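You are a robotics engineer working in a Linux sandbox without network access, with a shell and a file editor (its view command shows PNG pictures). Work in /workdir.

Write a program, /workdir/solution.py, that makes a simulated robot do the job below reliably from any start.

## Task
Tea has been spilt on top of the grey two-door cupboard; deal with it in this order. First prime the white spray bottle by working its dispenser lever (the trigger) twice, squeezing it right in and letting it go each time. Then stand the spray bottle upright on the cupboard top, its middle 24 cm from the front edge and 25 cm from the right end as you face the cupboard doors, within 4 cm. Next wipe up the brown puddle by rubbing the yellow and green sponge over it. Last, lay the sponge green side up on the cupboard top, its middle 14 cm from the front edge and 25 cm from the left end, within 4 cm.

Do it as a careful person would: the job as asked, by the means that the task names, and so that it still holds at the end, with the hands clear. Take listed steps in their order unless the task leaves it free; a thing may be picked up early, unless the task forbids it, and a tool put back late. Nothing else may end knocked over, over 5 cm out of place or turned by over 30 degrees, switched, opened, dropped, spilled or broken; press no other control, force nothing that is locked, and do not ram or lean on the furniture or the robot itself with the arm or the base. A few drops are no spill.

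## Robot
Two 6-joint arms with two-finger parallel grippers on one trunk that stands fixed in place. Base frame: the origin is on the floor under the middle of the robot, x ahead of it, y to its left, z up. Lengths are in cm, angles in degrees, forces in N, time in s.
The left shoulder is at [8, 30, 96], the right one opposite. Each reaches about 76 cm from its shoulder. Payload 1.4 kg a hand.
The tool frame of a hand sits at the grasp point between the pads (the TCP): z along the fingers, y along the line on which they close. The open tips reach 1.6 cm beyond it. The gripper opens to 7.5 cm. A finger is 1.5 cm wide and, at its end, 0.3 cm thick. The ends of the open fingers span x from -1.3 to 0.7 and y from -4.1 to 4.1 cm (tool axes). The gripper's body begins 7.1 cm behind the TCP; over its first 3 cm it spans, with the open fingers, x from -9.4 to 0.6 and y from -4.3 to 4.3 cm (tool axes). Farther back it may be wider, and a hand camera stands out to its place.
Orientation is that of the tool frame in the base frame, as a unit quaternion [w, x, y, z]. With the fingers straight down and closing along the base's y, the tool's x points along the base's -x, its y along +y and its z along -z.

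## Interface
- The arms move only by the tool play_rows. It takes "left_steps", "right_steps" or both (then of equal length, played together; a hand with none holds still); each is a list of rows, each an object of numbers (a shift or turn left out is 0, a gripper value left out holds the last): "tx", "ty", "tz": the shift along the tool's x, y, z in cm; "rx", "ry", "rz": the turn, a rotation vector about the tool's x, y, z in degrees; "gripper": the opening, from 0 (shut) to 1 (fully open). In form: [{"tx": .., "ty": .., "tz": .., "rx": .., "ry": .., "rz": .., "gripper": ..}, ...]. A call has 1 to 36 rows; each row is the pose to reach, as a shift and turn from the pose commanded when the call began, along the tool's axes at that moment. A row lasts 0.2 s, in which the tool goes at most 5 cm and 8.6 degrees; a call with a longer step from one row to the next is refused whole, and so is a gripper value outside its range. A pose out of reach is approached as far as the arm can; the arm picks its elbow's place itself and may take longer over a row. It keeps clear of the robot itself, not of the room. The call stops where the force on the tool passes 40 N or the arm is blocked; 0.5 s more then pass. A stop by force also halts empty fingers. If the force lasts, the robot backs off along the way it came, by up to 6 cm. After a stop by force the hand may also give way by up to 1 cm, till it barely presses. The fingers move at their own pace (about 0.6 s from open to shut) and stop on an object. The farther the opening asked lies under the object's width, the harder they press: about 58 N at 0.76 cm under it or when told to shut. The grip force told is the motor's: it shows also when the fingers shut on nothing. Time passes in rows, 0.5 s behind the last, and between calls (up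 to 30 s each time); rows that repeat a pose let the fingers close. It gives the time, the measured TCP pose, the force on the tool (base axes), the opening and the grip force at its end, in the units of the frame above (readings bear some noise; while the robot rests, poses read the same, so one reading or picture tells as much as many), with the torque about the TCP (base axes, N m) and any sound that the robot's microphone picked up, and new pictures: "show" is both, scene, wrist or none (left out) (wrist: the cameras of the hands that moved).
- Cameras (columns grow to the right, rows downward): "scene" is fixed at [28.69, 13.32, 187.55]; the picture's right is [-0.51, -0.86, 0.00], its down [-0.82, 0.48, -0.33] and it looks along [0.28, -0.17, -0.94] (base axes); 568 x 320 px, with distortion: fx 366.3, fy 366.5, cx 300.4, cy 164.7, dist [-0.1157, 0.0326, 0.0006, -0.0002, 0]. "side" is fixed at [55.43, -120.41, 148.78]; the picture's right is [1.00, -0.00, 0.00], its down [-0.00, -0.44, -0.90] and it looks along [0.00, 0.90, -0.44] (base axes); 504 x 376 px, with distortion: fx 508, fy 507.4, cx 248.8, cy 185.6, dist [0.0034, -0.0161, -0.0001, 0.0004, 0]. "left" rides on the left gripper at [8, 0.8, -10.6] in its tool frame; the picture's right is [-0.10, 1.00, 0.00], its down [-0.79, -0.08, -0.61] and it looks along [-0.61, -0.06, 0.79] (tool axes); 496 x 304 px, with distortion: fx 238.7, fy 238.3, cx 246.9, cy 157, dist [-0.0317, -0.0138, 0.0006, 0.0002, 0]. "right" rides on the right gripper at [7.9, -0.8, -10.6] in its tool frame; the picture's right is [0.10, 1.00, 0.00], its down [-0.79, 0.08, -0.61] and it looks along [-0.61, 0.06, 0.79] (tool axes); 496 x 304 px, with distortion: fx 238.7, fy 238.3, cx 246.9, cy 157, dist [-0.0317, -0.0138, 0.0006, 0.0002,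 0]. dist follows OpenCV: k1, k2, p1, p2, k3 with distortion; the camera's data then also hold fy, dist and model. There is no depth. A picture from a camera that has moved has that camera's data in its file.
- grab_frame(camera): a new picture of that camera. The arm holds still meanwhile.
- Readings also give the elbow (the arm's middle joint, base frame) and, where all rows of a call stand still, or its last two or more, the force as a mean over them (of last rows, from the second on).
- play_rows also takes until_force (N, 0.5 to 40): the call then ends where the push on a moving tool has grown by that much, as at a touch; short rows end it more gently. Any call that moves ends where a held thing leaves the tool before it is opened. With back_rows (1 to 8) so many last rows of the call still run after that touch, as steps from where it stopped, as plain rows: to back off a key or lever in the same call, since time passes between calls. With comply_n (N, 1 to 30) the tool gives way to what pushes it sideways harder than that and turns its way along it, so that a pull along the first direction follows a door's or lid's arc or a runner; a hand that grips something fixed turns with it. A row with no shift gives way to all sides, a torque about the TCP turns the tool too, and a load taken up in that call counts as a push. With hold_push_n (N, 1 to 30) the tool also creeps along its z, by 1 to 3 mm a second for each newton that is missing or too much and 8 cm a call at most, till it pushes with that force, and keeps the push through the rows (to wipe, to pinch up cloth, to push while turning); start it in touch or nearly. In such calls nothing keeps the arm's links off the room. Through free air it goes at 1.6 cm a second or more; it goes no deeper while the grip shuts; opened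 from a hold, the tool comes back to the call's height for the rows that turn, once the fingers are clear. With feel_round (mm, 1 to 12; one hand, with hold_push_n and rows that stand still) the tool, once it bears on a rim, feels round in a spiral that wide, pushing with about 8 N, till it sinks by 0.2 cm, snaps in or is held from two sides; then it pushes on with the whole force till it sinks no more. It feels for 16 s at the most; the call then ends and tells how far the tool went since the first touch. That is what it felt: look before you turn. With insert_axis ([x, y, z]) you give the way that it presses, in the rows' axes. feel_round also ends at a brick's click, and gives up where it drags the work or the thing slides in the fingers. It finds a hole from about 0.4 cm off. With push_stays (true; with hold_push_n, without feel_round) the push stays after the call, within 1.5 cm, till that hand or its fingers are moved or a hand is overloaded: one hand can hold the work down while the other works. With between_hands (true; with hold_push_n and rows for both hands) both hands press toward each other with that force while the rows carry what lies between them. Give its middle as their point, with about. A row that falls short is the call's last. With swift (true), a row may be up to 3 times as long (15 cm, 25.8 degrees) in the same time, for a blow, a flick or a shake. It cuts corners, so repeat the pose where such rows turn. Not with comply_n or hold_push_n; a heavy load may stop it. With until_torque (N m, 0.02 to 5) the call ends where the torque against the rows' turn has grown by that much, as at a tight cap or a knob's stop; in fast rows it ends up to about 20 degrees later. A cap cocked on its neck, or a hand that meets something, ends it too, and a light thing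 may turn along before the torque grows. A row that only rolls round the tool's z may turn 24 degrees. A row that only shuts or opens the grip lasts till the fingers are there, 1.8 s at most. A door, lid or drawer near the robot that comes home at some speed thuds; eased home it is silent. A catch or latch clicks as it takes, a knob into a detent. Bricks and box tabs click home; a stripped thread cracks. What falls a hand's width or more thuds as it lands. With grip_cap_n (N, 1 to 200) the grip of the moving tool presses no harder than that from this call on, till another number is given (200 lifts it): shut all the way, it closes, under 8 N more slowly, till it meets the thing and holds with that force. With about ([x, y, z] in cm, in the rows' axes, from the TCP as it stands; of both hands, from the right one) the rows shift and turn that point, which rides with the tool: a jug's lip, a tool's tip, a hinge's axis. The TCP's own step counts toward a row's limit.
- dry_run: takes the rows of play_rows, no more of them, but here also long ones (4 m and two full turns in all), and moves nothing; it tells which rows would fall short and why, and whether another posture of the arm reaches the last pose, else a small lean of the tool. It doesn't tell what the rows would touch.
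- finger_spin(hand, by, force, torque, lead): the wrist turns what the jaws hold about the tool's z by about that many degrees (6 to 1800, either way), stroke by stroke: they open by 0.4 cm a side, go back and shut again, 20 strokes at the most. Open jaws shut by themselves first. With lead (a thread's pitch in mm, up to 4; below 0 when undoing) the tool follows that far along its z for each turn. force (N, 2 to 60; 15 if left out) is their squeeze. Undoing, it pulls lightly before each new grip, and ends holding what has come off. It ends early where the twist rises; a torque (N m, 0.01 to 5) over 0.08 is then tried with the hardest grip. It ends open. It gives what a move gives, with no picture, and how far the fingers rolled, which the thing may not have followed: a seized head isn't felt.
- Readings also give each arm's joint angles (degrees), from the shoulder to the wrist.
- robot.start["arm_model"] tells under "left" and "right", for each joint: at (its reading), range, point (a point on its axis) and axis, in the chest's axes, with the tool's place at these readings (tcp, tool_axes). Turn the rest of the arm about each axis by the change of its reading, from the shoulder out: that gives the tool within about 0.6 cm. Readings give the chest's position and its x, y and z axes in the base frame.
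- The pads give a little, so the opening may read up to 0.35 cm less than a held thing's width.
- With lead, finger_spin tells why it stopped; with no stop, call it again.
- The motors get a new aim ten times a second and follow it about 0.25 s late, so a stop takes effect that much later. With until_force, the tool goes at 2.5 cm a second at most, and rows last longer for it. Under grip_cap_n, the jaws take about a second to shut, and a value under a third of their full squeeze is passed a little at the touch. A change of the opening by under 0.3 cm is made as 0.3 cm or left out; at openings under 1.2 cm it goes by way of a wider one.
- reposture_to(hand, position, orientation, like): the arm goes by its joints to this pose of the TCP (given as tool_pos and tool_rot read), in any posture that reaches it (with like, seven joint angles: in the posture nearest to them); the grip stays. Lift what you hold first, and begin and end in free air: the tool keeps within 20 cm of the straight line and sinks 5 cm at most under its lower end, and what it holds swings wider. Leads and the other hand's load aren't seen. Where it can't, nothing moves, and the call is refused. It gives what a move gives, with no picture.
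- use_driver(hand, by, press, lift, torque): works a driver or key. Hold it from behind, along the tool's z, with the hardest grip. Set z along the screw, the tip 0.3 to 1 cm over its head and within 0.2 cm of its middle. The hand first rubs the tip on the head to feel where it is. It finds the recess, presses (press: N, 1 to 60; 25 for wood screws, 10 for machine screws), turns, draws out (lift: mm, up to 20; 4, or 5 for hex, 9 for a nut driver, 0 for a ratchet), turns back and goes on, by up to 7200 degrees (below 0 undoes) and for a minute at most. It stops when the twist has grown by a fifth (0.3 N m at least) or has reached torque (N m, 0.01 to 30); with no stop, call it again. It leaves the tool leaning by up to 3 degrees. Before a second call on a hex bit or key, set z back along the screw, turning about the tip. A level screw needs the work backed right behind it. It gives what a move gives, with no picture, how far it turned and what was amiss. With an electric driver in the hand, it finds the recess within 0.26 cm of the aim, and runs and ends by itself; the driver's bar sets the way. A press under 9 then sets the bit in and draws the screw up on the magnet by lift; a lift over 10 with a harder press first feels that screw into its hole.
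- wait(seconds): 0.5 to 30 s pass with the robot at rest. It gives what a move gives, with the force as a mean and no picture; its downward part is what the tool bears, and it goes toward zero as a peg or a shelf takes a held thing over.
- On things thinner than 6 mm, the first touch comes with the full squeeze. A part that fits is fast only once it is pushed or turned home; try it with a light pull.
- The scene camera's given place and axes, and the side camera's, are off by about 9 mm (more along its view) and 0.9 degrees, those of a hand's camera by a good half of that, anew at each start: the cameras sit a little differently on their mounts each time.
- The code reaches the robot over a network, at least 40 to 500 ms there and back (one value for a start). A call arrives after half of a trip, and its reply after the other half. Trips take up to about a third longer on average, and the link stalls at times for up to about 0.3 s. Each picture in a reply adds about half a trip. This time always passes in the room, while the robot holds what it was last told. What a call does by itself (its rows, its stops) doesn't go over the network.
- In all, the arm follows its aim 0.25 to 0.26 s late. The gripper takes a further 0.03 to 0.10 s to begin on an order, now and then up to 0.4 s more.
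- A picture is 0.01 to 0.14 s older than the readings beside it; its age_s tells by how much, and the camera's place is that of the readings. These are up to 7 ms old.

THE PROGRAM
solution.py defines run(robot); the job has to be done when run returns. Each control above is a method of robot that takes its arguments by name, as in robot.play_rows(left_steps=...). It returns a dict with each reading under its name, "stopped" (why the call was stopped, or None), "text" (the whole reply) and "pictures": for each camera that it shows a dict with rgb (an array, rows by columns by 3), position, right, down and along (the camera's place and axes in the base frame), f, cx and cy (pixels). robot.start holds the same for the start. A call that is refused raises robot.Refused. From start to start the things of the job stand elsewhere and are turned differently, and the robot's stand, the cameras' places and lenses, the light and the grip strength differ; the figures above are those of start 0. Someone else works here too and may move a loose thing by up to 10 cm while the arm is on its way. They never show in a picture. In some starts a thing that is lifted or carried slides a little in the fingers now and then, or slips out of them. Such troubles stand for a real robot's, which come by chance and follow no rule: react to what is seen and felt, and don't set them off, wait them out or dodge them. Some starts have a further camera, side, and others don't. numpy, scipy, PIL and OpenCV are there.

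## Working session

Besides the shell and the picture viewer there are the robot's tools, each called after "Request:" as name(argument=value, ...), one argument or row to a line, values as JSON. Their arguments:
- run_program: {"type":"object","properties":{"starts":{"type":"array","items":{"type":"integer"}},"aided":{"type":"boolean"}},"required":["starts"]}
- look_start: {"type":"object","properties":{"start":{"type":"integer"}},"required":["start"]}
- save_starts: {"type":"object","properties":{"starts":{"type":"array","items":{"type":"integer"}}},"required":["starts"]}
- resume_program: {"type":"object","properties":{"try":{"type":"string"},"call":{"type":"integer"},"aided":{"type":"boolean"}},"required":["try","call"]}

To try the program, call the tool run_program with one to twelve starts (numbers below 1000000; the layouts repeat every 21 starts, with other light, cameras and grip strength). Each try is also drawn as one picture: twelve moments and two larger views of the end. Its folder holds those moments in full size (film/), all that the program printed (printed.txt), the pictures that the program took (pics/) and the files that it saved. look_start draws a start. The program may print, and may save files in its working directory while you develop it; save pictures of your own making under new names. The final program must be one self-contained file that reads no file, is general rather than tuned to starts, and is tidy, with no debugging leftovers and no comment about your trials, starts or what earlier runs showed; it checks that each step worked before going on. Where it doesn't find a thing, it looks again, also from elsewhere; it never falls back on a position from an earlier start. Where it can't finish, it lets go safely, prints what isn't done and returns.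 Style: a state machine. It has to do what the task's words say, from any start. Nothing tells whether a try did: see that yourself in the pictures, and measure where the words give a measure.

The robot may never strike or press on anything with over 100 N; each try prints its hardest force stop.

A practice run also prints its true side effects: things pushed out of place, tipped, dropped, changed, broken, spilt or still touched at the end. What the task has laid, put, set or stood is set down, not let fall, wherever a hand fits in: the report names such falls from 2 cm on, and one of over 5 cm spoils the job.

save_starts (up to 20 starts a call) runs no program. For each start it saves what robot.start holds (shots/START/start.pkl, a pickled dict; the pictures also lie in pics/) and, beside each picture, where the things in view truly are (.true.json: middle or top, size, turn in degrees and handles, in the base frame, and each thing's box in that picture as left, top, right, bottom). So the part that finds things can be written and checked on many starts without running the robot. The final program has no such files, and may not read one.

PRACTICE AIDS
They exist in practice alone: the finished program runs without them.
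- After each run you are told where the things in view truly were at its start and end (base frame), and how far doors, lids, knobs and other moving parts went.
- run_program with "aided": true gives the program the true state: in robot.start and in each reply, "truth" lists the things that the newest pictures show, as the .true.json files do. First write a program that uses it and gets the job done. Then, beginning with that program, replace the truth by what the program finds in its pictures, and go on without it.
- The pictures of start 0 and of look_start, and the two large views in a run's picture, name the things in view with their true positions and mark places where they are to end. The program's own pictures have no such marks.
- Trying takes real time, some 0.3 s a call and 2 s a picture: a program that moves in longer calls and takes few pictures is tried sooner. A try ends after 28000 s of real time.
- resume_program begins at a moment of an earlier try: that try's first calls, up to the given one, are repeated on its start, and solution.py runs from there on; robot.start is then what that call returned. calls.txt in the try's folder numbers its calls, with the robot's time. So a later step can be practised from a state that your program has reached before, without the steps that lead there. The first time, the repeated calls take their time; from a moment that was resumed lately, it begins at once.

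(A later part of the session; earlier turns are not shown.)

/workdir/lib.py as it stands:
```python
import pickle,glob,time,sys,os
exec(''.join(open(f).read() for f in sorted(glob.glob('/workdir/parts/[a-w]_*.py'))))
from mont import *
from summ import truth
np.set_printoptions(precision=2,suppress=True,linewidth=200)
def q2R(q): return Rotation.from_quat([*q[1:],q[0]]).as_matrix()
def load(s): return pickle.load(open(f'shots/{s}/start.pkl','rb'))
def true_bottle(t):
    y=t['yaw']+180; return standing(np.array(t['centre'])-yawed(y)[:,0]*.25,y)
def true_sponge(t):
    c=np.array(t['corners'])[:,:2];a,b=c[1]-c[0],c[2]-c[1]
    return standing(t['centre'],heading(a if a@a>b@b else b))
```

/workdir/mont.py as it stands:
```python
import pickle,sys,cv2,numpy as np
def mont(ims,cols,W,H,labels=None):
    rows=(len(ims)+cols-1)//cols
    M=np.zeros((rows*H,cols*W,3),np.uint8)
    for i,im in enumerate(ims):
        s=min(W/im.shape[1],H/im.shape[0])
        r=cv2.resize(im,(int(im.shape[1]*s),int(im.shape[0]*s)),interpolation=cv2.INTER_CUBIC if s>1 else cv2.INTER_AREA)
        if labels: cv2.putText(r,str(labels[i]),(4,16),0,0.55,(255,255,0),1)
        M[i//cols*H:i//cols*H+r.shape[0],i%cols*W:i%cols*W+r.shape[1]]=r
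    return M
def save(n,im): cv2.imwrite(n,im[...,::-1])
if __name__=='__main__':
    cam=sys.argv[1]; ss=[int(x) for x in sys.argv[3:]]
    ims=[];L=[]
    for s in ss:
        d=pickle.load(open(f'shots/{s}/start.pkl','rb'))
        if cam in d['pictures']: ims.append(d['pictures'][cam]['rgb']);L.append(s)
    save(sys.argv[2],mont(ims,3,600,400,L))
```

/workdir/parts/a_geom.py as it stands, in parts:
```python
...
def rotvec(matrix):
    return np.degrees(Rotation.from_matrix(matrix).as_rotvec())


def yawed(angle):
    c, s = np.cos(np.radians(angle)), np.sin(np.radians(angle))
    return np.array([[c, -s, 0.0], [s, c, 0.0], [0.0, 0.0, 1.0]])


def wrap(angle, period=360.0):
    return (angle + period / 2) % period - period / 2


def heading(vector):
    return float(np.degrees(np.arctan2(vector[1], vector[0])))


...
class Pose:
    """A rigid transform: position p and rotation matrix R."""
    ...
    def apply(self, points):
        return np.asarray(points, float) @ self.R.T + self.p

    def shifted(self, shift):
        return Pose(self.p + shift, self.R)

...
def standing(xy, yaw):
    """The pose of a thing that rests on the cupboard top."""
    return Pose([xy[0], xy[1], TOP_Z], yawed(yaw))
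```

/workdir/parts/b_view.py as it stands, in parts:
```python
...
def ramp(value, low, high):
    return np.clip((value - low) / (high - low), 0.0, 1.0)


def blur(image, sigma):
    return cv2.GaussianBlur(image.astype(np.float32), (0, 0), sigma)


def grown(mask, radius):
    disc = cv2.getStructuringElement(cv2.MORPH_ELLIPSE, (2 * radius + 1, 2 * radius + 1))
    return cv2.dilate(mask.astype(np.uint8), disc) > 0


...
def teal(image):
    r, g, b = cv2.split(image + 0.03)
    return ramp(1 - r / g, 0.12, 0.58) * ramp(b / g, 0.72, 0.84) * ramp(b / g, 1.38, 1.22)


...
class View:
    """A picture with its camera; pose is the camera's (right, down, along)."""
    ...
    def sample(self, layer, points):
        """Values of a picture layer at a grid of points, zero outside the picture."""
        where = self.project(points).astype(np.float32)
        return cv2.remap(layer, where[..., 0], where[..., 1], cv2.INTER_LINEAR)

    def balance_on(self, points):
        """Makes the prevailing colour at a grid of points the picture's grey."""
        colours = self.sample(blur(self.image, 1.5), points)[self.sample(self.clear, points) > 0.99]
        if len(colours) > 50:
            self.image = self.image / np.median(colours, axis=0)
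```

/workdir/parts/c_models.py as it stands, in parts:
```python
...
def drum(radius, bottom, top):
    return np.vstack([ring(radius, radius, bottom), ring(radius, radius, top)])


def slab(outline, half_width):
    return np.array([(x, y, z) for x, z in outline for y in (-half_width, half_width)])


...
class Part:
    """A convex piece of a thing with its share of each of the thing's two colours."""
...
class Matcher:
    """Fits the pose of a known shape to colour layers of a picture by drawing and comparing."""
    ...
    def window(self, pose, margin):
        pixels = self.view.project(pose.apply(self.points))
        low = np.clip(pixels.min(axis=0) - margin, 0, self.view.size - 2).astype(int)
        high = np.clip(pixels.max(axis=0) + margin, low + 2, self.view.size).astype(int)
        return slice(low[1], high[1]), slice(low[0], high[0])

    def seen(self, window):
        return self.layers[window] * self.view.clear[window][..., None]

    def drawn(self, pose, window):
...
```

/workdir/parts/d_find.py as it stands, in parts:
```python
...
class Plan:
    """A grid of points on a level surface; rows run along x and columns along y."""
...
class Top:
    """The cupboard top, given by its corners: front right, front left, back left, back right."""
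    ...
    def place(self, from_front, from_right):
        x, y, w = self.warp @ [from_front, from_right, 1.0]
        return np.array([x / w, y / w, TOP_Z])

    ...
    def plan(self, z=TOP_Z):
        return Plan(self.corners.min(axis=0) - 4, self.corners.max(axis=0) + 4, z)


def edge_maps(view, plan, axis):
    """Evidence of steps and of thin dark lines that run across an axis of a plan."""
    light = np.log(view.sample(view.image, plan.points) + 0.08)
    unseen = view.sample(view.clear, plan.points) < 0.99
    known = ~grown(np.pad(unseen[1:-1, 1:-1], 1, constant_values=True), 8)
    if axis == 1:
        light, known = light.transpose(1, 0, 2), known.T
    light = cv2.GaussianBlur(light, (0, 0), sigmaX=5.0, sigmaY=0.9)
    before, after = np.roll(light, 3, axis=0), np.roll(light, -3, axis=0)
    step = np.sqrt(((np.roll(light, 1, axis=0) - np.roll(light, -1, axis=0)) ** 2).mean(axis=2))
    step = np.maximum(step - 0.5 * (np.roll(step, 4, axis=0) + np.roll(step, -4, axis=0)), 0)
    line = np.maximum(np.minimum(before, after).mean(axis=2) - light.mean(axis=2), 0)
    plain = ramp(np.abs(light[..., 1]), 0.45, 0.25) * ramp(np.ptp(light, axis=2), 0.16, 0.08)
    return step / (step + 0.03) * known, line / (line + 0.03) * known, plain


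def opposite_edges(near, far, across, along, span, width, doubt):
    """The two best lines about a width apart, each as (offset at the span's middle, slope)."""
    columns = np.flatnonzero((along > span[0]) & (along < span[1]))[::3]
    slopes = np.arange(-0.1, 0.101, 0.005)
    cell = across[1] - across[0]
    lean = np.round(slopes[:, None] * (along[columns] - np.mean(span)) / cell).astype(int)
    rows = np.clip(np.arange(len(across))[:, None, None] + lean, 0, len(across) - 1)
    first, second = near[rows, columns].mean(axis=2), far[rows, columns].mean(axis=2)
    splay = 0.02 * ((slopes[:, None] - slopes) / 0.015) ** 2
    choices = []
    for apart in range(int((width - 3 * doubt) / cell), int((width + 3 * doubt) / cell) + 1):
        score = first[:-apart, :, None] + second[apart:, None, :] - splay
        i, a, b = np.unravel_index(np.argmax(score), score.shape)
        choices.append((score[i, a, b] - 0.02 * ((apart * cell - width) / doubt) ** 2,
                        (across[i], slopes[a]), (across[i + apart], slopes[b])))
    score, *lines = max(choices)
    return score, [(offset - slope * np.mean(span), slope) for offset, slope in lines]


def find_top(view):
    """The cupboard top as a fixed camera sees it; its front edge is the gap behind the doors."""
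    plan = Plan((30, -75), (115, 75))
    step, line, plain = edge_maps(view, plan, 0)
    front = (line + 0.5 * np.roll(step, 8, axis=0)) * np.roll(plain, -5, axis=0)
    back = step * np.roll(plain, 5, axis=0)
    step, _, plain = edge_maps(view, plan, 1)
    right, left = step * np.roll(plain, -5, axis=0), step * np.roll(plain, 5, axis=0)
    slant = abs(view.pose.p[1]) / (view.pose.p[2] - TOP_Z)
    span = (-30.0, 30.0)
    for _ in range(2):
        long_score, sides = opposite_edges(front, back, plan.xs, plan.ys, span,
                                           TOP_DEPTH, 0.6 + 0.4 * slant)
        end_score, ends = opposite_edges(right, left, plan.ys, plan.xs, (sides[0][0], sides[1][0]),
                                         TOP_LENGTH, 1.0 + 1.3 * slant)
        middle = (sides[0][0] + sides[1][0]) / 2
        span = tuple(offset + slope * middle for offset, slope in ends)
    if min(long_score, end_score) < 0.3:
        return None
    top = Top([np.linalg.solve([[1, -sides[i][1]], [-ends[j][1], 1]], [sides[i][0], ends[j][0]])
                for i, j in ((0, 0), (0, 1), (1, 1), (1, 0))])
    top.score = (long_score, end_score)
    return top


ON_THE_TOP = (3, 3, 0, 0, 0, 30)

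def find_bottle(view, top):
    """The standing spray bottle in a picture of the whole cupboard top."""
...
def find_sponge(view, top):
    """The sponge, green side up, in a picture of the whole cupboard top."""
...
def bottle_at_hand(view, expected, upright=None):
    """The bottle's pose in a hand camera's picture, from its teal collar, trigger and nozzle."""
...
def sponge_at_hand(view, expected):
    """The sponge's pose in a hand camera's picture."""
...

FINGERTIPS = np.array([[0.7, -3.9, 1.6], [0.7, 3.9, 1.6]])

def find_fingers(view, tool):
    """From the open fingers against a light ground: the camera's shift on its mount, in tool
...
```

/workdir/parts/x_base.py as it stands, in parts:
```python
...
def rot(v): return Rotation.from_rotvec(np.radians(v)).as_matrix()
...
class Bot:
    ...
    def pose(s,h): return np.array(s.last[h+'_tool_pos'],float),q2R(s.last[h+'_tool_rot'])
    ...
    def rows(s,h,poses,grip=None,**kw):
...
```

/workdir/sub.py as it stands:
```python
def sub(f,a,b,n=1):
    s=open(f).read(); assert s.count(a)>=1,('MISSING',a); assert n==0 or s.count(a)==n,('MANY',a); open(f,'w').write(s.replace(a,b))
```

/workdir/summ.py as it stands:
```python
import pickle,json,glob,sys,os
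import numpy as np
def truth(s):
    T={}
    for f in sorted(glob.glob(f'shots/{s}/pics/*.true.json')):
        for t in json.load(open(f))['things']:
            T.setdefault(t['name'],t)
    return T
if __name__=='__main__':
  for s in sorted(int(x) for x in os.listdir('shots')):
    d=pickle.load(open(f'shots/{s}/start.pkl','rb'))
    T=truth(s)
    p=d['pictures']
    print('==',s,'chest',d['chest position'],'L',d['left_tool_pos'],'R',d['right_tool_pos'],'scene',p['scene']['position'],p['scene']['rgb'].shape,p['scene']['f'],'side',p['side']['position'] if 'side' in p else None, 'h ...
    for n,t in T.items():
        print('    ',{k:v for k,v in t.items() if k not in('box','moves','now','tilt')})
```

Request:
save_starts(
  starts=[42,43,44,45,46,47,48,49,50,51,52,53,54,55,56,57,58,59,60,61],
)

```text
shots/42: start.pkl, pics/000_scene.true.json, pics/000_right.true.json, pics/000_left.true.json, pics/000_side.true.json
shots/43: start.pkl, pics/000_scene.true.json, pics/000_right.true.json, pics/000_left.true.json, pics/000_side.true.json
shots/44: start.pkl, pics/000_scene.true.json, pics/000_right.true.json, pics/000_left.true.json, pics/000_side.true.json
shots/45: start.pkl, pics/000_scene.true.json, pics/000_right.true.json, pics/000_left.true.json, pics/000_side.true.json
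shots/46: start.pkl, pics/000_scene.true.json, pics/000_right.true.json, pics/000_left.true.json, pics/000_side.true.json
shots/47: start.pkl, pics/000_scene.true.json, pics/000_right.true.json, pics/000_left.true.json, pics/000_side.true.json
shots/48: start.pkl, pics/000_scene.true.json, pics/000_right.true.json, pics/000_left.true.json, pics/000_side.true.json
shots/49: start.pkl, pics/000_scene.true.json, pics/000_right.true.json, pics/000_left.true.json, pics/000_side.true.json
shots/50: start.pkl, pics/000_scene.true.json, pics/000_right.true.json, pics/000_left.true.json, pics/000_side.true.json
shots/51: start.pkl, pics/000_scene.true.json, pics/000_right.true.json, pics/000_left.true.json, pics/000_side.true.json
shots/52: start.pkl, pics/000_scene.true.json, pics/000_right.true.json, pics/000_left.true.json, pics/000_side.true.json
shots/53: start.pkl, pics/000_scene.true.json, pics/000_right.true.json, pics/000_left.true.json, pics/000_side.true.json
shots/54: start.pkl, pics/000_scene.true.json, pics/000_right.true.json, pics/000_left.true.json, pics/000_side.true.json
shots/55: start.pkl, pics/000_scene.true.json, pics/000_right.true.json, pics/000_left.true.json, pics/000_side.true.json
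shots/56: start.pkl, pics/000_scene.true.json, pics/000_right.true.json, pics/000_left.true.json, pics/000_side.true.json
shots/57: start.pkl, pics/000_scene.true.json, pics/000_right.true.json, pics/000_left.true.json, pics/000_side.true.json
shots/58: start.pkl, pics/000_scene.true.json, pics/000_right.true.json, pics/000_left.true.json, pics/000_side.true.json
shots/59: start.pkl, pics/000_scene.true.json, pics/000_right.true.json, pics/000_left.true.json, pics/000_side.true.json
shots/60: start.pkl, pics/000_scene.true.json, pics/000_right.true.json, pics/000_left.true.json, pics/000_side.true.json
shots/61: start.pkl, pics/000_scene.true.json, pics/000_right.true.json, pics/000_left.true.json, pics/000_side.true.json
```

```bash
cd /workdir && python3 - <<'E'
from sub import sub
f='parts/d_find.py'
sub(f,'''def opposite_edges(near, far, across, along, span, width, doubt):
    """The two best lines about a width apart, each as (offset at the span's middle, slope)."""''','''def opposite_edges(near, far, across, along, span, width, doubt, midway):
    """The two best lines about a width apart, each as (offset, slope); midway is evidence of
    a mark half way between them where the span begins."""''')
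sub(f,'''        score = first[:-apart, :, None] + second[apart:, None, :] - splay
''','''        score = first[:-apart, :, None] + second[apart:, None, :] - splay
        score += midway[(rows[:-apart, :, None, 0] + rows[apart:, None, :, 0]) // 2]
''')
sub(f,'''    step, _, plain = edge_maps(view, plan, 1)
''','''    step, line, plain = edge_maps(view, plan, 1)
''')
sub(f,'''                                           TOP_DEPTH, 0.6 + 0.4 * slant)
''','''                                           TOP_DEPTH, 0.6 + 0.4 * slant, np.zeros(len(plan.xs)))
        door_tops = np.searchsorted(plan.xs[:-1], sides[0][0] + sides[0][1] * plan.ys - 1.0)
        parting = cv2.dilate(line[np.arange(len(plan.ys)), door_tops], np.ones((5, 1))).ravel()
''')
sub(f,"TOP_LENGTH, 1.0 + 1.3 * slant)","TOP_LENGTH, 1.0 + 1.3 * slant, 0.5 * parting)")
E
cat > ts.py <<'E'
from lib import *
E=[]
for s in [int(x) for x in sys.argv[1:]]:
    d=load(s);T=truth(s);c=np.array(T['supply cupboard top']['top']);v=View(d['pictures']['scene'])
    t0=time.time();v.balance_on(Plan((55,-35),(90,35),cell=1).points);top=find_top(v)
    if top is None: print(s,'NO TOP');continue
    b=find_bottle(v,top);sp=find_sponge(v,top)
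    if not b or not sp: print(s,'none',b,sp); continue
    def rel(p): a=np.linalg.solve(top.warp,[p[0],p[1],1]); return a[:2]/a[2]-[20,40]+c[:2]
    B=true_bottle(T['spray bottle']);S=true_sponge(T['sponge'])
    e=np.r_[getattr(top,'score',(0,0)),(top.place(20,40)-c)[:2],rel(b.pose.p)-B.p[:2],wrap(b.pose.yaw-B.yaw),b.quality,rel(sp.pose.p)-S.p[:2],wrap(sp.pose.yaw-S.yaw,180),sp.quality];E.append(e)
    if max(abs(e[[4,5,8,9]]))>1 or abs(e[6])>8 or abs(e[10])>5: print(s,v.pose.p,'side' in d['pictures'],e)
E=np.array(E);print('min',E.min(0),'\nmax',E.max(0),'\nstd',E.std(0))
E
python3 ts.py $(ls shots); python3 summ.py | grep == | awk '{print $2,$16,$17,$18,$19}' | sed -n '21,30p'; python3 summ.py | grep -c "side None"; python3 summ.py | grep -A5 -E "== (21|42) " | grep -E "bottle'|sponge" | cut -c1-120
```

```text
12 [  70.08 -119.    162.42] True [ 1.76  1.56  1.7   0.55 -0.39  1.09 -0.12  0.67  0.02  0.24 -1.68  1.  ]
2 [ 48.33 -30.97 193.44] True [ 1.47  1.79 -0.42  2.12  0.06 -0.43 -1.5   0.89  0.64  0.15 13.54  0.82]
23 [ 40.31 -19.   194.14] True [ 1.41  1.79  0.58 -0.87 -0.12  0.05 -1.42  0.92 -0.04  1.5   0.98  0.89]
25 [ 80.44 -82.6  146.29] True [ 1.57  1.39  1.89 -3.14 -0.49 -0.87 37.75  0.48  0.02 -0.01 -1.89  0.99]
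26 [  29.11 -116.27  169.12] True [ 0.88  1.14 -1.95 -4.55  0.65  5.13 -7.67  0.85  0.32  2.47 -1.48  0.99]
28 [ 37.03 -72.29 162.62] True [ 1.23  1.27  0.05 -1.37  0.23  1.5   1.84  0.87  0.23  0.63 -2.42  0.98]
3 [ 32.99  11.16 190.17] True [ 1.46  1.13 -0.58 -2.75  0.39  3.31 -1.41  0.91  0.16  3.45  0.69  0.99]
31 [ 26.41 -36.82 220.56] True [  1.36   1.81   3.2   -0.43  -0.29   0.17  -1.38   0.93   1.18   1.88 -37.55   0.74]
33 [  48.87 -138.64  204.49] True [ 1.19  1.42  0.08  1.13 -1.23 -1.77 33.57  0.64  0.13 -0.54 -1.56  0.99]
34 [ 67.99 -43.97 189.48] True [ 1.39  1.47  0.23 -2.75  0.02  1.08 -3.46  0.73  0.1   0.08 -1.86  0.99]
44 [  55.8  -117.56  175.54] True [ 1.3   1.63  1.97  3.25 -0.36  0.51 -9.02  0.84  0.18 -0.08 -0.17  1.  ]
46 [ 64.81  79.84 152.9 ] True [ 1.74  1.71 -0.08 -2.62 -0.18 -0.4   0.63  0.73  0.77 -2.36 13.81  0.46]
54 [ 61.93 -79.92 158.63] True [ 1.46  1.25  0.17 -1.47 -0.46 -1.16  1.35  0.64 -0.04 -0.6   0.29  1.  ]
7 [  53.36 -118.62  163.21] True [ 1.45  1.5  -0.65 -0.2  -0.11  0.28  9.49  0.83  0.14  0.21 -1.12  0.99]
min [  0.79   1.09  -3.15  -4.55  -1.23  -1.77  -9.02   0.48  -0.09  -2.36 -37.55   0.46] 
max [ 1.93  2.    3.2   3.62  0.67  5.13 37.75  0.95  1.18  3.45 13.81  1.  ] 
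std [0.22 0.26 1.33 1.68 0.35 0.92 7.1  0.11 0.2  0.73 5.53 0.08]
21 [ 72.79 -70.97 162.1
22 [ 80.95 -27.76 189.85]
23 [ 40.31 -19. 194.14]
24 [ 29.29 -3.46 226.84]
25 [ 80.44 -82.6 146.29]
26 [ 29.11 -116.27 169.12]
27 [ 43.82 -82.47 153.51]
28 [ 37.03 -72.29 162.62]
29 [ 63.15 -25.45 192.68]
30 [ 3.98 -75.76 192.02]
0
     {'name': 'spray bottle', 'centre': [60.2, 18.3, 93.5], 'size': [11.1, 5.8, 27.0], 'yaw': -121.0, 'foot_top_z': [80.
     {'name': 'sponge', 'centre': [60.3, -21.6, 81.6], 'corners': [[64.2, -25.3, 80.3], [65.2, -19.4, 81.7], [56.4, -17.
     {'name': 'spray bottle', 'centre': [60.2, 18.3, 93.5], 'size': [11.1, 5.8, 27.0], 'yaw': -121.0, 'foot_top_z': [80.
     {'name': 'sponge', 'centre': [60.3, -21.6, 81.6], 'corners': [[64.2, -25.3, 80.3], [65.2, -19.4, 81.7], [56.4, -17.
```

```bash
cd /workdir && cat > tv.py <<'E'
from lib import *
ims=[]
for s in [int(x) for x in sys.argv[1:]]:
    d=load(s);T=truth(s);v=View(d['pictures']['scene']);v.balance_on(Plan((55,-35),(90,35),cell=1).points);top=find_top(v)
    P=Plan((40,-65),(102,55)); im=np.clip(v.sample(v.image,P.points)*200-70,0,255).astype(np.uint8)
    for c in top.corners: cv2.circle(im,(int((c[1]+65)*4),int((c[0]-40)*4)),2,(255,0,0),-1)
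    ims+=[np.clip(v.image*130,0,255).astype(np.uint8),im[::-1,::-1].copy()]
save('v/a.png',mont(ims,4,480,270))
E
python3 tv.py 3 26 25 33 46 28
```

```text
(no output)
```

View /workdir/v/a.png

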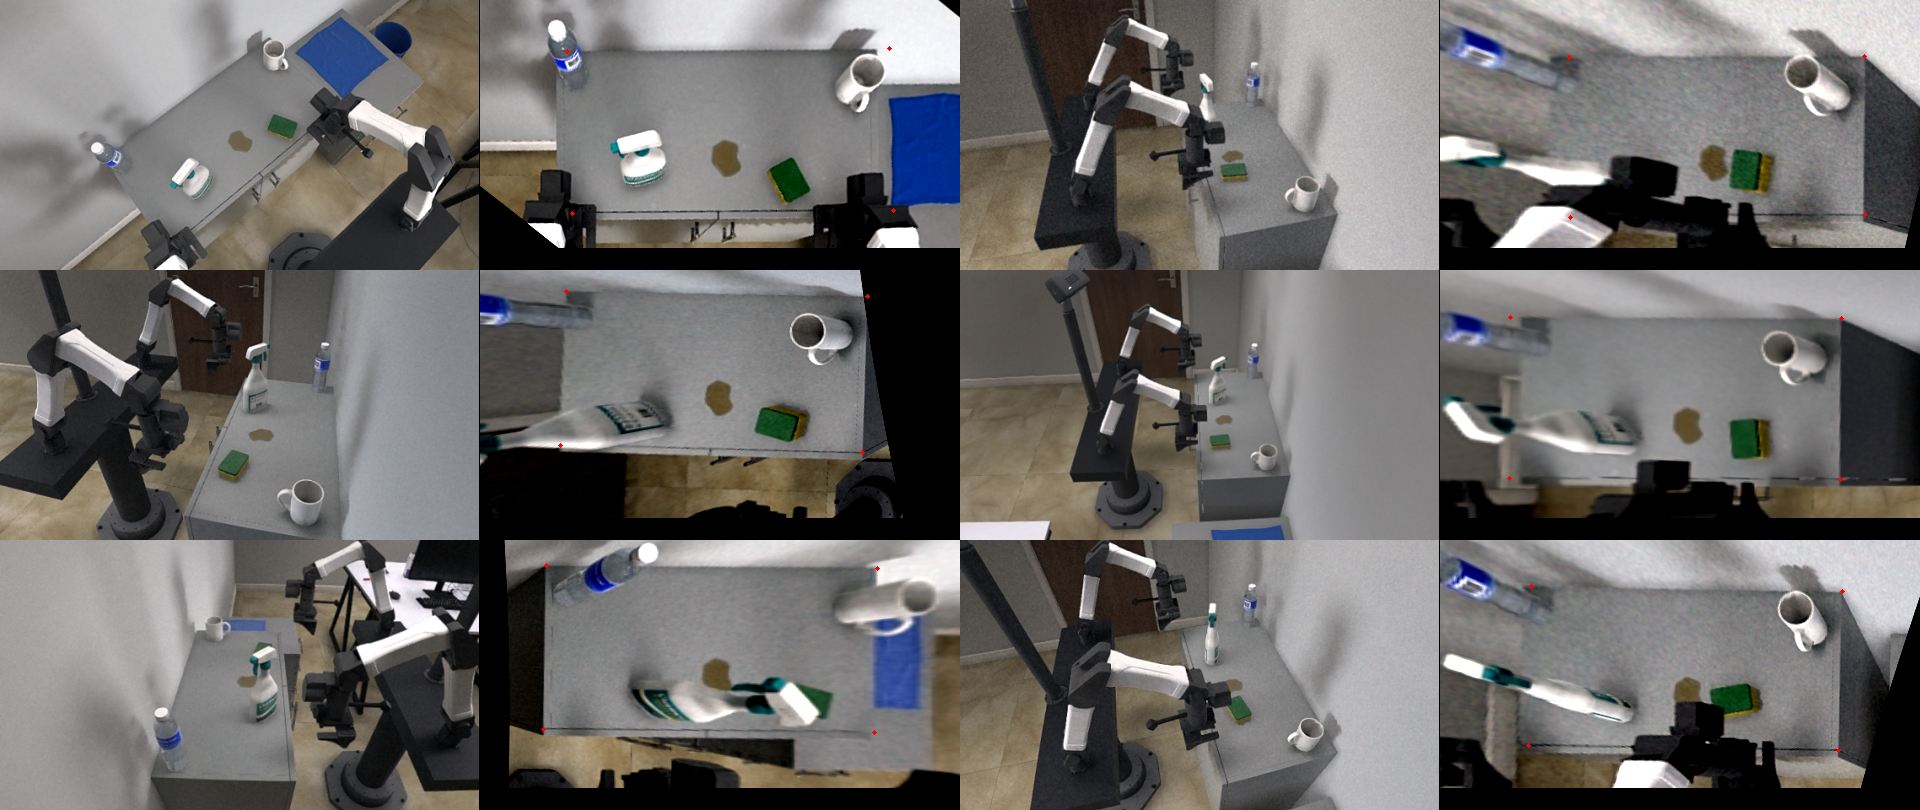

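```bash
cd /workdir && python3 - <<'E'
f='parts/d_find.py'
s=open(f).read()
a=s.index('def edge_maps'); b=s.index('ON_THE_TOP =')
new='''def edge_maps(view, plan, axis, reach):
    """For edges across an axis of a plan: evidence of steps, of thin dark lines, and of bare
    grey. The axis comes first in the maps; reach is an edge's half width in cells."""
    light = np.log(view.sample(view.image, plan.points) + 0.08)
    unseen = (view.sample(view.clear, plan.points) < 0.99) | (blur(light @ [-1, 0, 1], 2) > 0.45)
    known = ~grown(np.pad(unseen[1:-1, 1:-1], 1, constant_values=True), 3 + 3 * reach)
    if axis == 1:
        light, known = light.transpose(1, 0, 2), known.T
    light = cv2.GaussianBlur(light, (0, 0), sigmaX=5.0, sigmaY=0.9)

    def beside(layer, cells):
        return np.roll(layer, cells, axis=0), np.roll(layer, -cells, axis=0)

    step = np.sqrt((np.subtract(*beside(light, reach)) ** 2).mean(axis=2))
    step = np.maximum(step - np.add(*beside(step, 2 + 2 * reach)) / 2, 0)
    line = np.maximum((np.minimum(*beside(light, 2 + reach)) - light).mean(axis=2), 0)
    plain = ramp(np.abs(light[..., 1] - 0.05), 0.4, 0.22) * ramp(np.ptp(light, axis=2), 0.16, 0.08)
    return np.array([step / (step + 0.03) * known, line / (line + 0.03) * known, plain])


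def opposite_edges(maps, across, along, span, width, doubt, marks):
    """The two best lines about a width apart, each as (offset, slope). marks holds evidence
    for each line where the span begins and ends, and for the middle where it begins."""
    columns = np.flatnonzero((along > span[0]) & (along < span[1]))[::3]
    slopes = np.arange(-0.1, 0.101, 0.005)
    cell = across[1] - across[0]
    lean = np.round(slopes[:, None] * (along[columns] - np.mean(span)) / cell).astype(int)
    rows = np.clip(np.arange(len(across))[:, None, None] + lean, 0, len(across) - 1)
    first, second = [maps[k][rows, columns].mean(axis=2) - 8 * slopes ** 2
                     + marks[2 * k][rows[..., 0]] + marks[2 * k + 1][rows[..., -1]] for k in (0, 1)]
    splay = 0.02 * ((slopes[:, None] - slopes) / 0.015) ** 2
    choices = []
    for apart in range(int((width - 3.5 * doubt) / cell), int((width + 3.5 * doubt) / cell) + 1):
        score = first[:-apart, :, None] + second[apart:, None, :] - splay
        score += marks[4][(rows[:-apart, :, None, 0] + rows[apart:, None, :, 0]) // 2]
        i, a, b = np.unravel_index(np.argmax(score), score.shape)
        choices.append((score[i, a, b] - 0.03 * ((apart * cell - width) / doubt) ** 2,
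                        (across[i], slopes[a]), (across[i + apart], slopes[b])))
    score, *lines = max(choices)
    return score, [(offset - slope * np.mean(span), slope) for offset, slope in lines]


def find_top(views):
    """The cupboard top in pictures of one fixed camera. Its front edge is the dark gap behind
    the doors, and the doors part in its middle."""
    plan = Plan((30, -75), (115, 75))
    eye = views[0].pose.p
    slant = abs(eye[1]) / (eye[2] - TOP_Z)
    step, line, plain = np.mean([edge_maps(view, plan, 0, 1) for view in views], axis=0)
    front = (line + 0.5 * np.roll(step, 8, axis=0)) * np.roll(plain, -5, axis=0)
    back = step * np.roll(plain, 5, axis=0)
    reach = int(1.3 + 1.3 * slant)
    step, line, plain = np.mean([edge_maps(view, plan, 1, reach) for view in views], axis=0)
    right, left = [step * np.roll(plain, way * (3 + 2 * reach), axis=0) for way in (-1, 1)]
    columns = np.arange(len(plan.ys))
    onset = np.r_[np.linspace(0, 1, 16), -np.linspace(1, 0, 16)] / 8

    def along(evidence, edge, shift=0.0):
        rows = np.searchsorted(plan.xs[:-1], edge[0] + edge[1] * plan.ys + shift - plan.cell / 2)
        return cv2.dilate(evidence, np.ones((3, 3)))[rows, columns]

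    span = (-30.0, 30.0)
    for _ in range(2):
        long_score, sides = opposite_edges((front, back), plan.xs, plan.ys, span, TOP_DEPTH,
                                           0.5 + 0.3 * slant, np.zeros((5, len(plan.xs))))
        begins = [0.3 * np.convolve(along(*pair), onset, "same") for pair in zip((front, back), sides)]
        marks = [*begins, -begins[0], -begins[1], 0.5 * along(line.T, sides[0], -1.0)]
        end_score, ends = opposite_edges((right, left), plan.ys, plan.xs, (sides[0][0], sides[1][0]),
                                         TOP_LENGTH, 0.9 + 1.2 * slant, marks)
        span = [offset + slope * (sides[0][0] + sides[1][0]) / 2 for offset, slope in ends]
    if min(long_score, end_score) < 0.45:
        return None
    top = Top([np.linalg.solve([[1, -sides[i][1]], [-ends[j][1], 1]], [sides[i][0], ends[j][0]])
                for i, j in ((0, 0), (0, 1), (1, 1), (1, 0))])
    top.score = (long_score, end_score)
    return top


'''
open(f,'w').write(s[:a]+new+s[b:])
E
sed -i 's/find_top(v)/find_top([v])/; s/\[.scene.\]/[os.environ.get("CAM","scene")]/' ts.py tv.py; sed -i 's/>1 or abs(e\[6\])>8 or abs(e\[10\])>5/>float(os.environ.get("TH",1))/' ts.py
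python3 ts.py $(ls shots); CAM=side TH=2.5 python3 ts.py $(ls shots)
```

```text
12 [  70.08 -119.    162.42] True [ 1.72  2.27  1.67  0.42 -0.38  1.3  -0.12  0.67  0.03  0.76 -1.67  1.  ]
23 [ 40.31 -19.   194.14] True [ 1.38  2.42  0.57 -0.88 -0.12  0.1  -1.42  0.92 -0.04  1.57  0.72  0.89]
26 [  29.11 -116.27  169.12] True [ 0.86  1.5  -1.92 -4.8   0.63  5.13 -7.67  0.85  0.3   2.74 -1.51  0.99]
31 [ 26.41 -36.82 220.56] True [  1.29   2.     3.15  -0.56  -0.25   0.32  -1.38   0.93   1.22   1.82 -36.06   0.74]
33 [  48.87 -138.64  204.49] True [ 1.15  1.79  0.08  1.   -1.23 -1.67 33.57  0.64  0.13 -0.53 -1.62  0.99]
34 [ 67.99 -43.97 189.48] True [ 1.31  1.83  0.17 -2.62  0.04  1.01 -3.46  0.73  0.14  0.06 -1.84  0.99]
4 [ 78.24 -70.53 163.46] True [ 1.54  2.21 -0.9  -1.75 -0.08  1.06  0.89  0.61  0.02  0.01  0.49  1.  ]
46 [ 64.81  79.84 152.9 ] True [ 1.67  1.85 -0.08 -2.5  -0.18 -0.56  0.63  0.73  0.81 -2.32 12.22  0.46]
54 [ 61.93 -79.92 158.63] True [ 1.44  1.8   0.17 -1.59 -0.46 -1.08  1.35  0.64 -0.04 -0.42  0.28  1.  ]
min [  0.74   1.14  -3.28  -4.8   -1.23  -1.67  -9.02   0.48  -0.1   -2.32 -36.06   0.46] 
max [ 1.88  2.67  3.15  3.29  0.67  5.13 37.75  0.95  1.22  2.74 13.52  1.  ] 
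std [0.22 0.36 1.33 1.61 0.35 0.82 7.1  0.11 0.21 0.61 5.29 0.08]
16 [  1.06 -80.45 123.8 ] True [ 1.26  1.3   1.82 -1.8   1.83  7.71 14.44  0.84  0.24  1.64  0.57  0.94]
2 [  62.68 -140.34  119.18] True [  1.15   1.79  -0.18  -1.73  -0.79   3.33 -23.89   0.67   0.07   0.92   1.96   0.79]
28 [  71.35 -129.44  137.85] True [ 1.66  2.38  0.87  1.59 -0.98  2.8  17.15  0.71  0.15  1.08 -1.09  0.97]
33 [ 75.11 -96.34 124.08] True [  1.54   2.23   0.56   3.7   -1.01   5.34 -10.57   0.5   -0.05   0.29   0.27   0.99]
44 [  68.83 -105.11  114.56] True [  1.23   1.89   0.4    1.39  -1.23   7.6  -17.96   0.69  -0.01  -0.03   0.31   0.81]
45 [ 40.53 -93.01 132.95] True [ 0.95  1.57 -0.58 -4.84  0.35  9.42 -7.14  0.61  0.14  3.42 -0.54  1.  ]
49 [  41.72 -132.28  120.86] True [ 1.19  2.02  1.07 -0.55  0.07  3.63  9.02  0.71  0.21  0.14 -2.23  0.84]
5 [  62.89 -104.41  116.72] True [ 1.57  2.01 -0.8  -3.56  0.22 -3.87 -8.41  0.78  0.01  0.18  1.    0.92]
54 [  39.98 -171.13  131.18] True [ 1.12  2.05  0.42  0.45 -1.22  3.28 46.22  0.55  0.2   0.57 -2.97  0.84]
59 [ 80.96 -99.14 113.58] True [  1.47   1.98   0.78  -1.06  -0.56   4.86 -89.45   0.37  -0.13  -0.17  -1.29   0.88]
60 [ 55.61 -95.25 113.5 ] True [ 1.39  2.11 -0.95 -1.83  0.34  4.81 -4.84  0.75  0.18  0.81 -0.18  0.93]
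61 [ 76.05  82.44 122.89] True [ 1.03  2.39 -0.02 -2.16 -0.78 -2.57  2.99  0.49  0.21 -0.23 -1.27  0.82]
9 [  59.03 -130.17  135.59] True [ 1.65  2.11 -0.18 -3.8  -0.37 -2.67  6.27  0.78 -0.06  0.43  0.41  0.95]
min [   0.79    1.3    -2.12   -5.69   -1.23   -3.87 -124.29    0.27   -1.93   -1.7   -86.58    0.57] 
max [ 1.81  2.53  2.4   3.7   1.83  9.42 71.12  0.84  1.31  3.42 55.32  1.  ] 
std [ 0.26  0.25  0.86  1.83  0.53  2.35 31.46  0.13  0.43  0.68 14.37  0.09]
```

```bash
cd /workdir && cat > th.py <<'E'
from lib import *
SH=[];EB=[];ES=[]
for f in sorted(glob.glob('runs/003*/log.pkl')):
    L=pickle.load(open(f,'rb'));s=int(f.split('start')[1].split('/')[0]);T=truth(s);cal={}
    B=true_bottle(T['spray bottle']);S=true_sponge(T['sponge'])
    for e in L:
        h=e['cam']
        if h=='scene':continue
        v=View(e['pic']);tool=Pose(e['read'][h+'_tool_pos'],q2R(e['read'][h+'_tool_rot']))
        if e['tag']=='cal': cal[h]=find_fingers(v,tool);SH.append(cal[h][0]);continue
        v.pose=v.pose.shifted(tool.R@cal[h][0]);v.clear=cal[h][1];A=yawed(heading(tool.R[:,2]))
        if e['tag'].startswith('bottle'):
            m=bottle_at_hand(v,Pose(B.p+[1.5,-2,0],B.R@yawed(8)))
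            r=np.r_[s,h=='left',int(e['tag'][6:]),wrap(B.yaw-heading(tool.R[:,2])),(m.pose.apply(COLLAR)-B.apply(COLLAR))@A,rotvec(m.pose.R@B.R.T)@A,m.quality];EB.append(r)
        if e['tag']=='sponge4':
            m=sponge_at_hand(v,Pose(S.p+[1.5,-2,0],S.R@yawed(8)))
            ES.append(np.r_[s,(m.pose.p-S.p)@A,rotvec(m.pose.R@S.R.T)@A,m.quality])
print(np.mean(SH,0),np.std(SH,0))
for r in EB: print('%2d %d %2d %4d | %.2f %.2f %.2f | %.0f %.0f %.0f | %.2f'%tuple(r),end='\n' if r[2]==7 else '      ')
print(np.array(ES))
E
time python3 th.py
```

```text
[0.02 0.1  0.25] [0.52 0.34 0.62]
 0 1 14   90 | -0.07 -0.46 1.39 | 2 -3 -1 | 0.99       0 1  7   89 | -0.34 -0.47 1.16 | 2 -3 -2 | 0.98
 0 0 14    0 | -0.34 0.74 1.44 | 3 1 3 | 0.99       0 0  7    0 | -0.79 0.32 1.30 | 2 -3 12 | 0.99
 1 1 14  -89 | 1.37 1.23 -1.07 | -2 -2 4 | 0.99       1 1  7  -89 | 1.21 1.18 -1.07 | -2 -1 3 | 0.99
 1 0 14 -179 | 0.12 0.27 2.46 | -1 -1 -0 | 0.99       1 0  7 -179 | -0.29 0.35 2.02 | -1 -1 -0 | 0.98
11 1 14  -89 | 0.17 -0.25 1.38 | -3 -2 -2 | 0.99      11 1  7  -90 | -0.23 0.20 1.32 | -4 -2 -1 | 0.98
11 0 14  -89 | 0.80 -0.22 0.85 | -0 -3 1 | 0.99      11 0  7  -89 | 0.51 -0.19 0.83 | 1 -2 -2 | 0.99
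12 1 14   90 | 0.37 0.07 -0.58 | 1 -2 -4 | 0.99      12 1  7   90 | 0.19 0.28 -0.55 | 1 -2 -4 | 0.99
12 0 14    0 | 1.99 -0.31 0.44 | -1 3 5 | 0.99      12 0  7    0 | 1.21 -0.27 0.39 | -1 1 3 | 0.99
13 1 14   89 | 0.02 -0.12 -0.23 | -1 -3 -6 | 0.99      13 1  7   89 | -0.18 -0.08 -0.19 | -1 -2 -4 | 0.99
13 0 14    0 | 0.34 0.67 1.45 | -2 2 8 | 0.99      13 0  7    0 | -0.13 0.46 1.24 | -3 -1 1 | 0.99
14 1 14    0 | 2.29 -0.18 1.69 | -1 -1 12 | 0.97      14 1  7    0 | 1.15 -0.05 1.36 | -0 -0 14 | 0.97
14 0 14  -90 | 0.92 1.05 1.07 | 1 -4 6 | 0.99      14 0  7  -90 | 0.55 1.11 1.09 | 1 -5 5 | 0.99
17 0 14    0 | 2.39 0.31 0.04 | 1 5 13 | 0.99      17 0  7    0 | 1.75 -0.05 0.04 | 1 3 18 | 0.98
18 1 14  -90 | 1.60 0.29 -0.53 | 0 -1 -1 | 0.97      18 1  7  -90 | 0.95 -0.01 -0.53 | -1 -0 1 | 0.98
18 0 14  -89 | 1.66 -0.04 -0.03 | -1 -4 4 | 0.99      18 0  7  -89 | 1.37 -0.19 -0.10 | -0 -2 3 | 0.99
 2 1 14   90 | 1.30 -0.91 0.65 | -0 -4 -5 | 0.99       2 1  7   89 | 0.86 -0.39 0.39 | 0 -3 -5 | 0.99
 2 0 14   90 | 0.89 0.13 0.41 | -1 -3 -1 | 0.99       2 0  7   90 | 0.51 -0.04 0.25 | -0 -2 -1 | 0.99
 4 1 14   90 | 0.62 -0.22 -0.47 | 4 -1 -4 | 0.99       4 1  7   90 | 0.40 -0.05 -0.38 | 3 -1 -2 | 0.99
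 4 0 14    0 | 1.91 -0.28 0.93 | -4 5 5 | 0.99       4 0  7    0 | 1.03 0.07 0.85 | -5 -2 5 | 1.00
 7 1 14  -90 | 1.73 0.55 -2.00 | -4 -0 4 | 0.99       7 1  7  -90 | 1.53 0.40 -1.76 | -4 0 3 | 0.99
 7 0 14  -89 | 1.61 0.45 0.12 | -1 -3 5 | 0.99       7 0  7  -89 | 1.31 0.29 0.01 | -1 -4 5 | 0.99
 8 1 14  179 | 1.50 0.41 -2.60 | -2 3 0 | 0.99       8 1  7  179 | 1.42 0.34 -2.08 | -2 1 -0 | 0.99
 8 0 14   89 | 1.71 -0.43 0.17 | -4 -3 -3 | 0.99       8 0  7   89 | 1.31 -0.28 0.20 | -4 -2 -3 | 0.99
[[ 0.   -0.19  0.35  0.26  5.74  0.76 -1.99  1.  ]
 [ 1.    0.2  -0.17  0.56 -1.73 -1.69  1.5   1.  ]
 [11.   -0.09  0.05 -0.11 -2.17  1.12 -0.64  1.  ]
 [12.   -0.41 -0.17 -0.09 -1.38  3.22  0.48  1.  ]
 [13.    0.17 -0.26  0.53 -1.77 -1.31  2.79  1.  ]
 [14.    0.07  0.73  0.54  1.44 -1.19 -3.94  0.99]
 [17.   -0.53  0.17 -0.12  2.57  3.59 -0.24  1.  ]
 [18.   -0.24 -0.12 -0.34  0.81  1.76 -1.34  1.  ]
 [ 2.   -0.17 -0.05 -0.07 -0.51  1.43  1.84  1.  ]
 [ 4.   -0.02 -0.55 -0.07 -3.84  1.23  3.8   1.  ]
 [ 7.   -0.39 -0.13 -0.17  0.98  2.48 -0.09  1.  ]
 [ 8.   -0.18 -0.59 -0.38 -3.62  2.09  3.99  1.  ]]
real	0m8.430s
user	0m8.509s
sys	0m0.160s
```

```bash
cd /workdir && sed -i 's/\[0.7, -3.9, 1.6\], \[0.7, 3.9, 1.6\]/[0.7, -3.95, 1.6], [0.7, 3.95, 1.6]/' parts/d_find.py && cat > cal2.py <<'E'
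from lib import *
P0=dict(cr=1.54,c0=20.7,c1=22.4,sr=1.01,h0=23.56,h1=24.57,nr=1.44,hw=1.16,n0=4.41,n1=5.86,nz0=25.05,nz1=26.47,nw=.58,tw=.58,tu0=3.4,tu1=3.93,ku0=4.18,pu0=4.04,pu1=4.36,pz=20,tz=22.6,tx=-3.3,hx=1.2,t1=-1.7,pw=.58)
def model(m):
    g=type('o',(),m)
    return [Part(drum(g.nr,17.8,g.c0),(0,),(17.8,20.5)),Part(drum(g.cr,g.c0,g.c1),(1,),(20.5,22.5)),Part(drum(g.sr,g.c1,g.h0),(1,),(22.5,23.5)),
     Part(slab([(g.tu0,g.h1-.35),(g.tu1,g.h1-.15),(4.6,22),(g.ku0,22)],g.tw),(1,),(22,23.5)),
     Part(np.vstack([slab([(g.pu0,g.pz),(g.pu1,g.pz)],g.pw),slab([(4.6,22),(g.ku0,22)],g.tw)]),(1,),(19.9,22)),
     Part(slab([(-3.5,g.h0),(g.hx,g.h0),(g.n0,g.h1),(g.n0,27),(-2.6,26.8)],g.hw),(0,),(23.5,27)),
     Part(slab([(-3.6,g.h0),(g.t1,g.h0),(g.tx,g.tz),(g.tx-.5,g.tz+.3)],g.hw),(0,),(22.5,23.5)),
     Part(slab([(g.n0,g.nz0),(g.n1,g.nz0),(g.n1,g.nz1),(g.n0,g.nz1)],g.nw),(1,),(23.5,27))]
V=[]
for f in sorted(glob.glob('runs/003*/log.pkl')):
    L=pickle.load(open(f,'rb'));s=int(f.split('start')[1].split('/')[0]);T=truth(s);cal={}
    t=T['spray bottle'];B=standing(t['centre'],t['yaw']+180)
    for e in L:
        h=e['cam']
        if h=='scene':continue
        v=View(e['pic']);tool=Pose(e['read'][h+'_tool_pos'],q2R(e['read'][h+'_tool_rot']))
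        if e['tag']=='cal': cal[h]=find_fingers(v,tool);continue
        v.pose=v.pose.shifted(tool.R@cal[h][0]);v.clear=cal[h][1];A=yawed(heading(tool.R[:,2]))
        if e['tag'].startswith('bottle'): V.append([v,teal(blur(v.image,.5)),bottle_at_hand(v,B).pose,B,A,int(e['tag'][6:])])
P=dict(P0);keys=list(P);st=np.array([.06,.06,.06,1,1,1]);n=len(keys)
def ch(p,x): R=rot(x[3:])@p.R; return Pose(p.apply(COLLAR)+x[:3]-R@COLLAR,R)
for it in range(8):
    H=np.eye(n)*.3;g=np.array([(P[a]-P0[a])/.05*.3 for a in keys]);tot=0;back=[]
    pp=[(model({**P,a:P[a]+.05}),model({**P,a:P[a]-.05})) for a in keys]
    for v,t,p,B,A,_ in V:
        M=Matcher(v,model(P),[t]);w=M.window(p,5);r=blur(M.drawn(p,w)-M.seen(w),1).ravel();tot+=r@r
        J=np.array([blur(Matcher(v,a,[t]).drawn(p,w)-Matcher(v,b,[t]).drawn(p,w),1).ravel()/2 for a,b in pp])
        K=np.array([blur(M.drawn(ch(p,d),w)-M.drawn(ch(p,-d),w),1).ravel()/2 for d in np.diag(st)])
        pr=np.array([0,0,0,1,1,1])*.05;x=np.r_[0,0,0,rotvec(p.R@B.R.T)]
        Ki=np.linalg.inv(K@K.T+np.diag(pr+.01));JK=J@K.T;kr=K@r+pr*x
        H+=J@J.T-JK@Ki@JK.T;g+=J@r-JK@Ki@kr;back.append((Ki,JK,kr))
    d=-np.linalg.solve(H,g)
    for j,a in enumerate(keys):P[a]+=d[j]*.05
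    for e,(Ki,JK,kr) in zip(V,back): e[2]=ch(e[2],-Ki@(kr+JK.T@d)*st)
    print(round(tot),end=' ')
print({a:round(float(b),2) for a,b in P.items()})
X=[];Y=[]
for v,t,p,B,A,d in V:
    X.append(np.column_stack([p.apply(COLLAR)-v.pose.p,B.R[:,0],UP]));Y.append(p.apply(COLLAR)-B.apply(COLLAR))
print('scale,u,z',np.linalg.lstsq(np.vstack(X),np.concatenate(Y),rcond=None)[0].round(3).tolist())
E=np.array([np.r_[y@e[4],rotvec(e[2].R@e[3].R.T)@e[4]] for y,e in zip(Y,V)]);print(E[::2].mean(0),E[1::2].mean(0),E[1::2].std(0),(E[::2]-E[1::2]).std(0)); print((E[::2]-E[1::2])[:,0]);print(E[1::2,5].round())
E
time python3 cal2.py
```

```text
1094 790 773 770 771 771 770 770 {'cr': 1.53, 'c0': 20.6, 'c1': 22.41, 'sr': 1.01, 'h0': 23.5, 'h1': 24.62, 'nr': 1.46, 'hw': 1.02, 'n0': 4.45, 'n1': 5.69, 'nz0': 25.06, 'nz1': 26.34, 'nw': 0.68, 'tw': 0.58, 'tu0': 3.39, 'tu1': 3.88, 'ku0': 4.21, 'pu0': 4.07, 'pu1': 4.38, 'pz': 20.04, 'tz': 22.6, 'tx': -3.3, 'hx': 1.2, 't1': -1.7, 'pw': 0.64}
scale,u,z [0.036, -0.434, -0.162]
[ 0.84  0.13  0.23 -0.76 -0.1  -0.26] [ 0.39  0.14  0.16 -0.74 -0.63 -0.25] [0.73 0.54 0.96 2.01 2.19 2.1 ] [0.32 0.23 0.2  0.48 1.41 0.83]
[0.23 0.47 0.15 0.43 0.16 0.26 0.2  1.05 0.23 0.45 0.92 0.3  1.24 0.65 0.25 0.39 0.26 0.21 1.07 0.24 0.32 0.16 0.53]
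[-1. -1.  1.  1. -1. -1. -4.  1. -4.  0.  0.  4.  0.  1.  2. -3. -1. -2. -0.  2.  3. -1. -2.]
real	0m12.853s
user	0m19.291s
sys	0m0.160s
```

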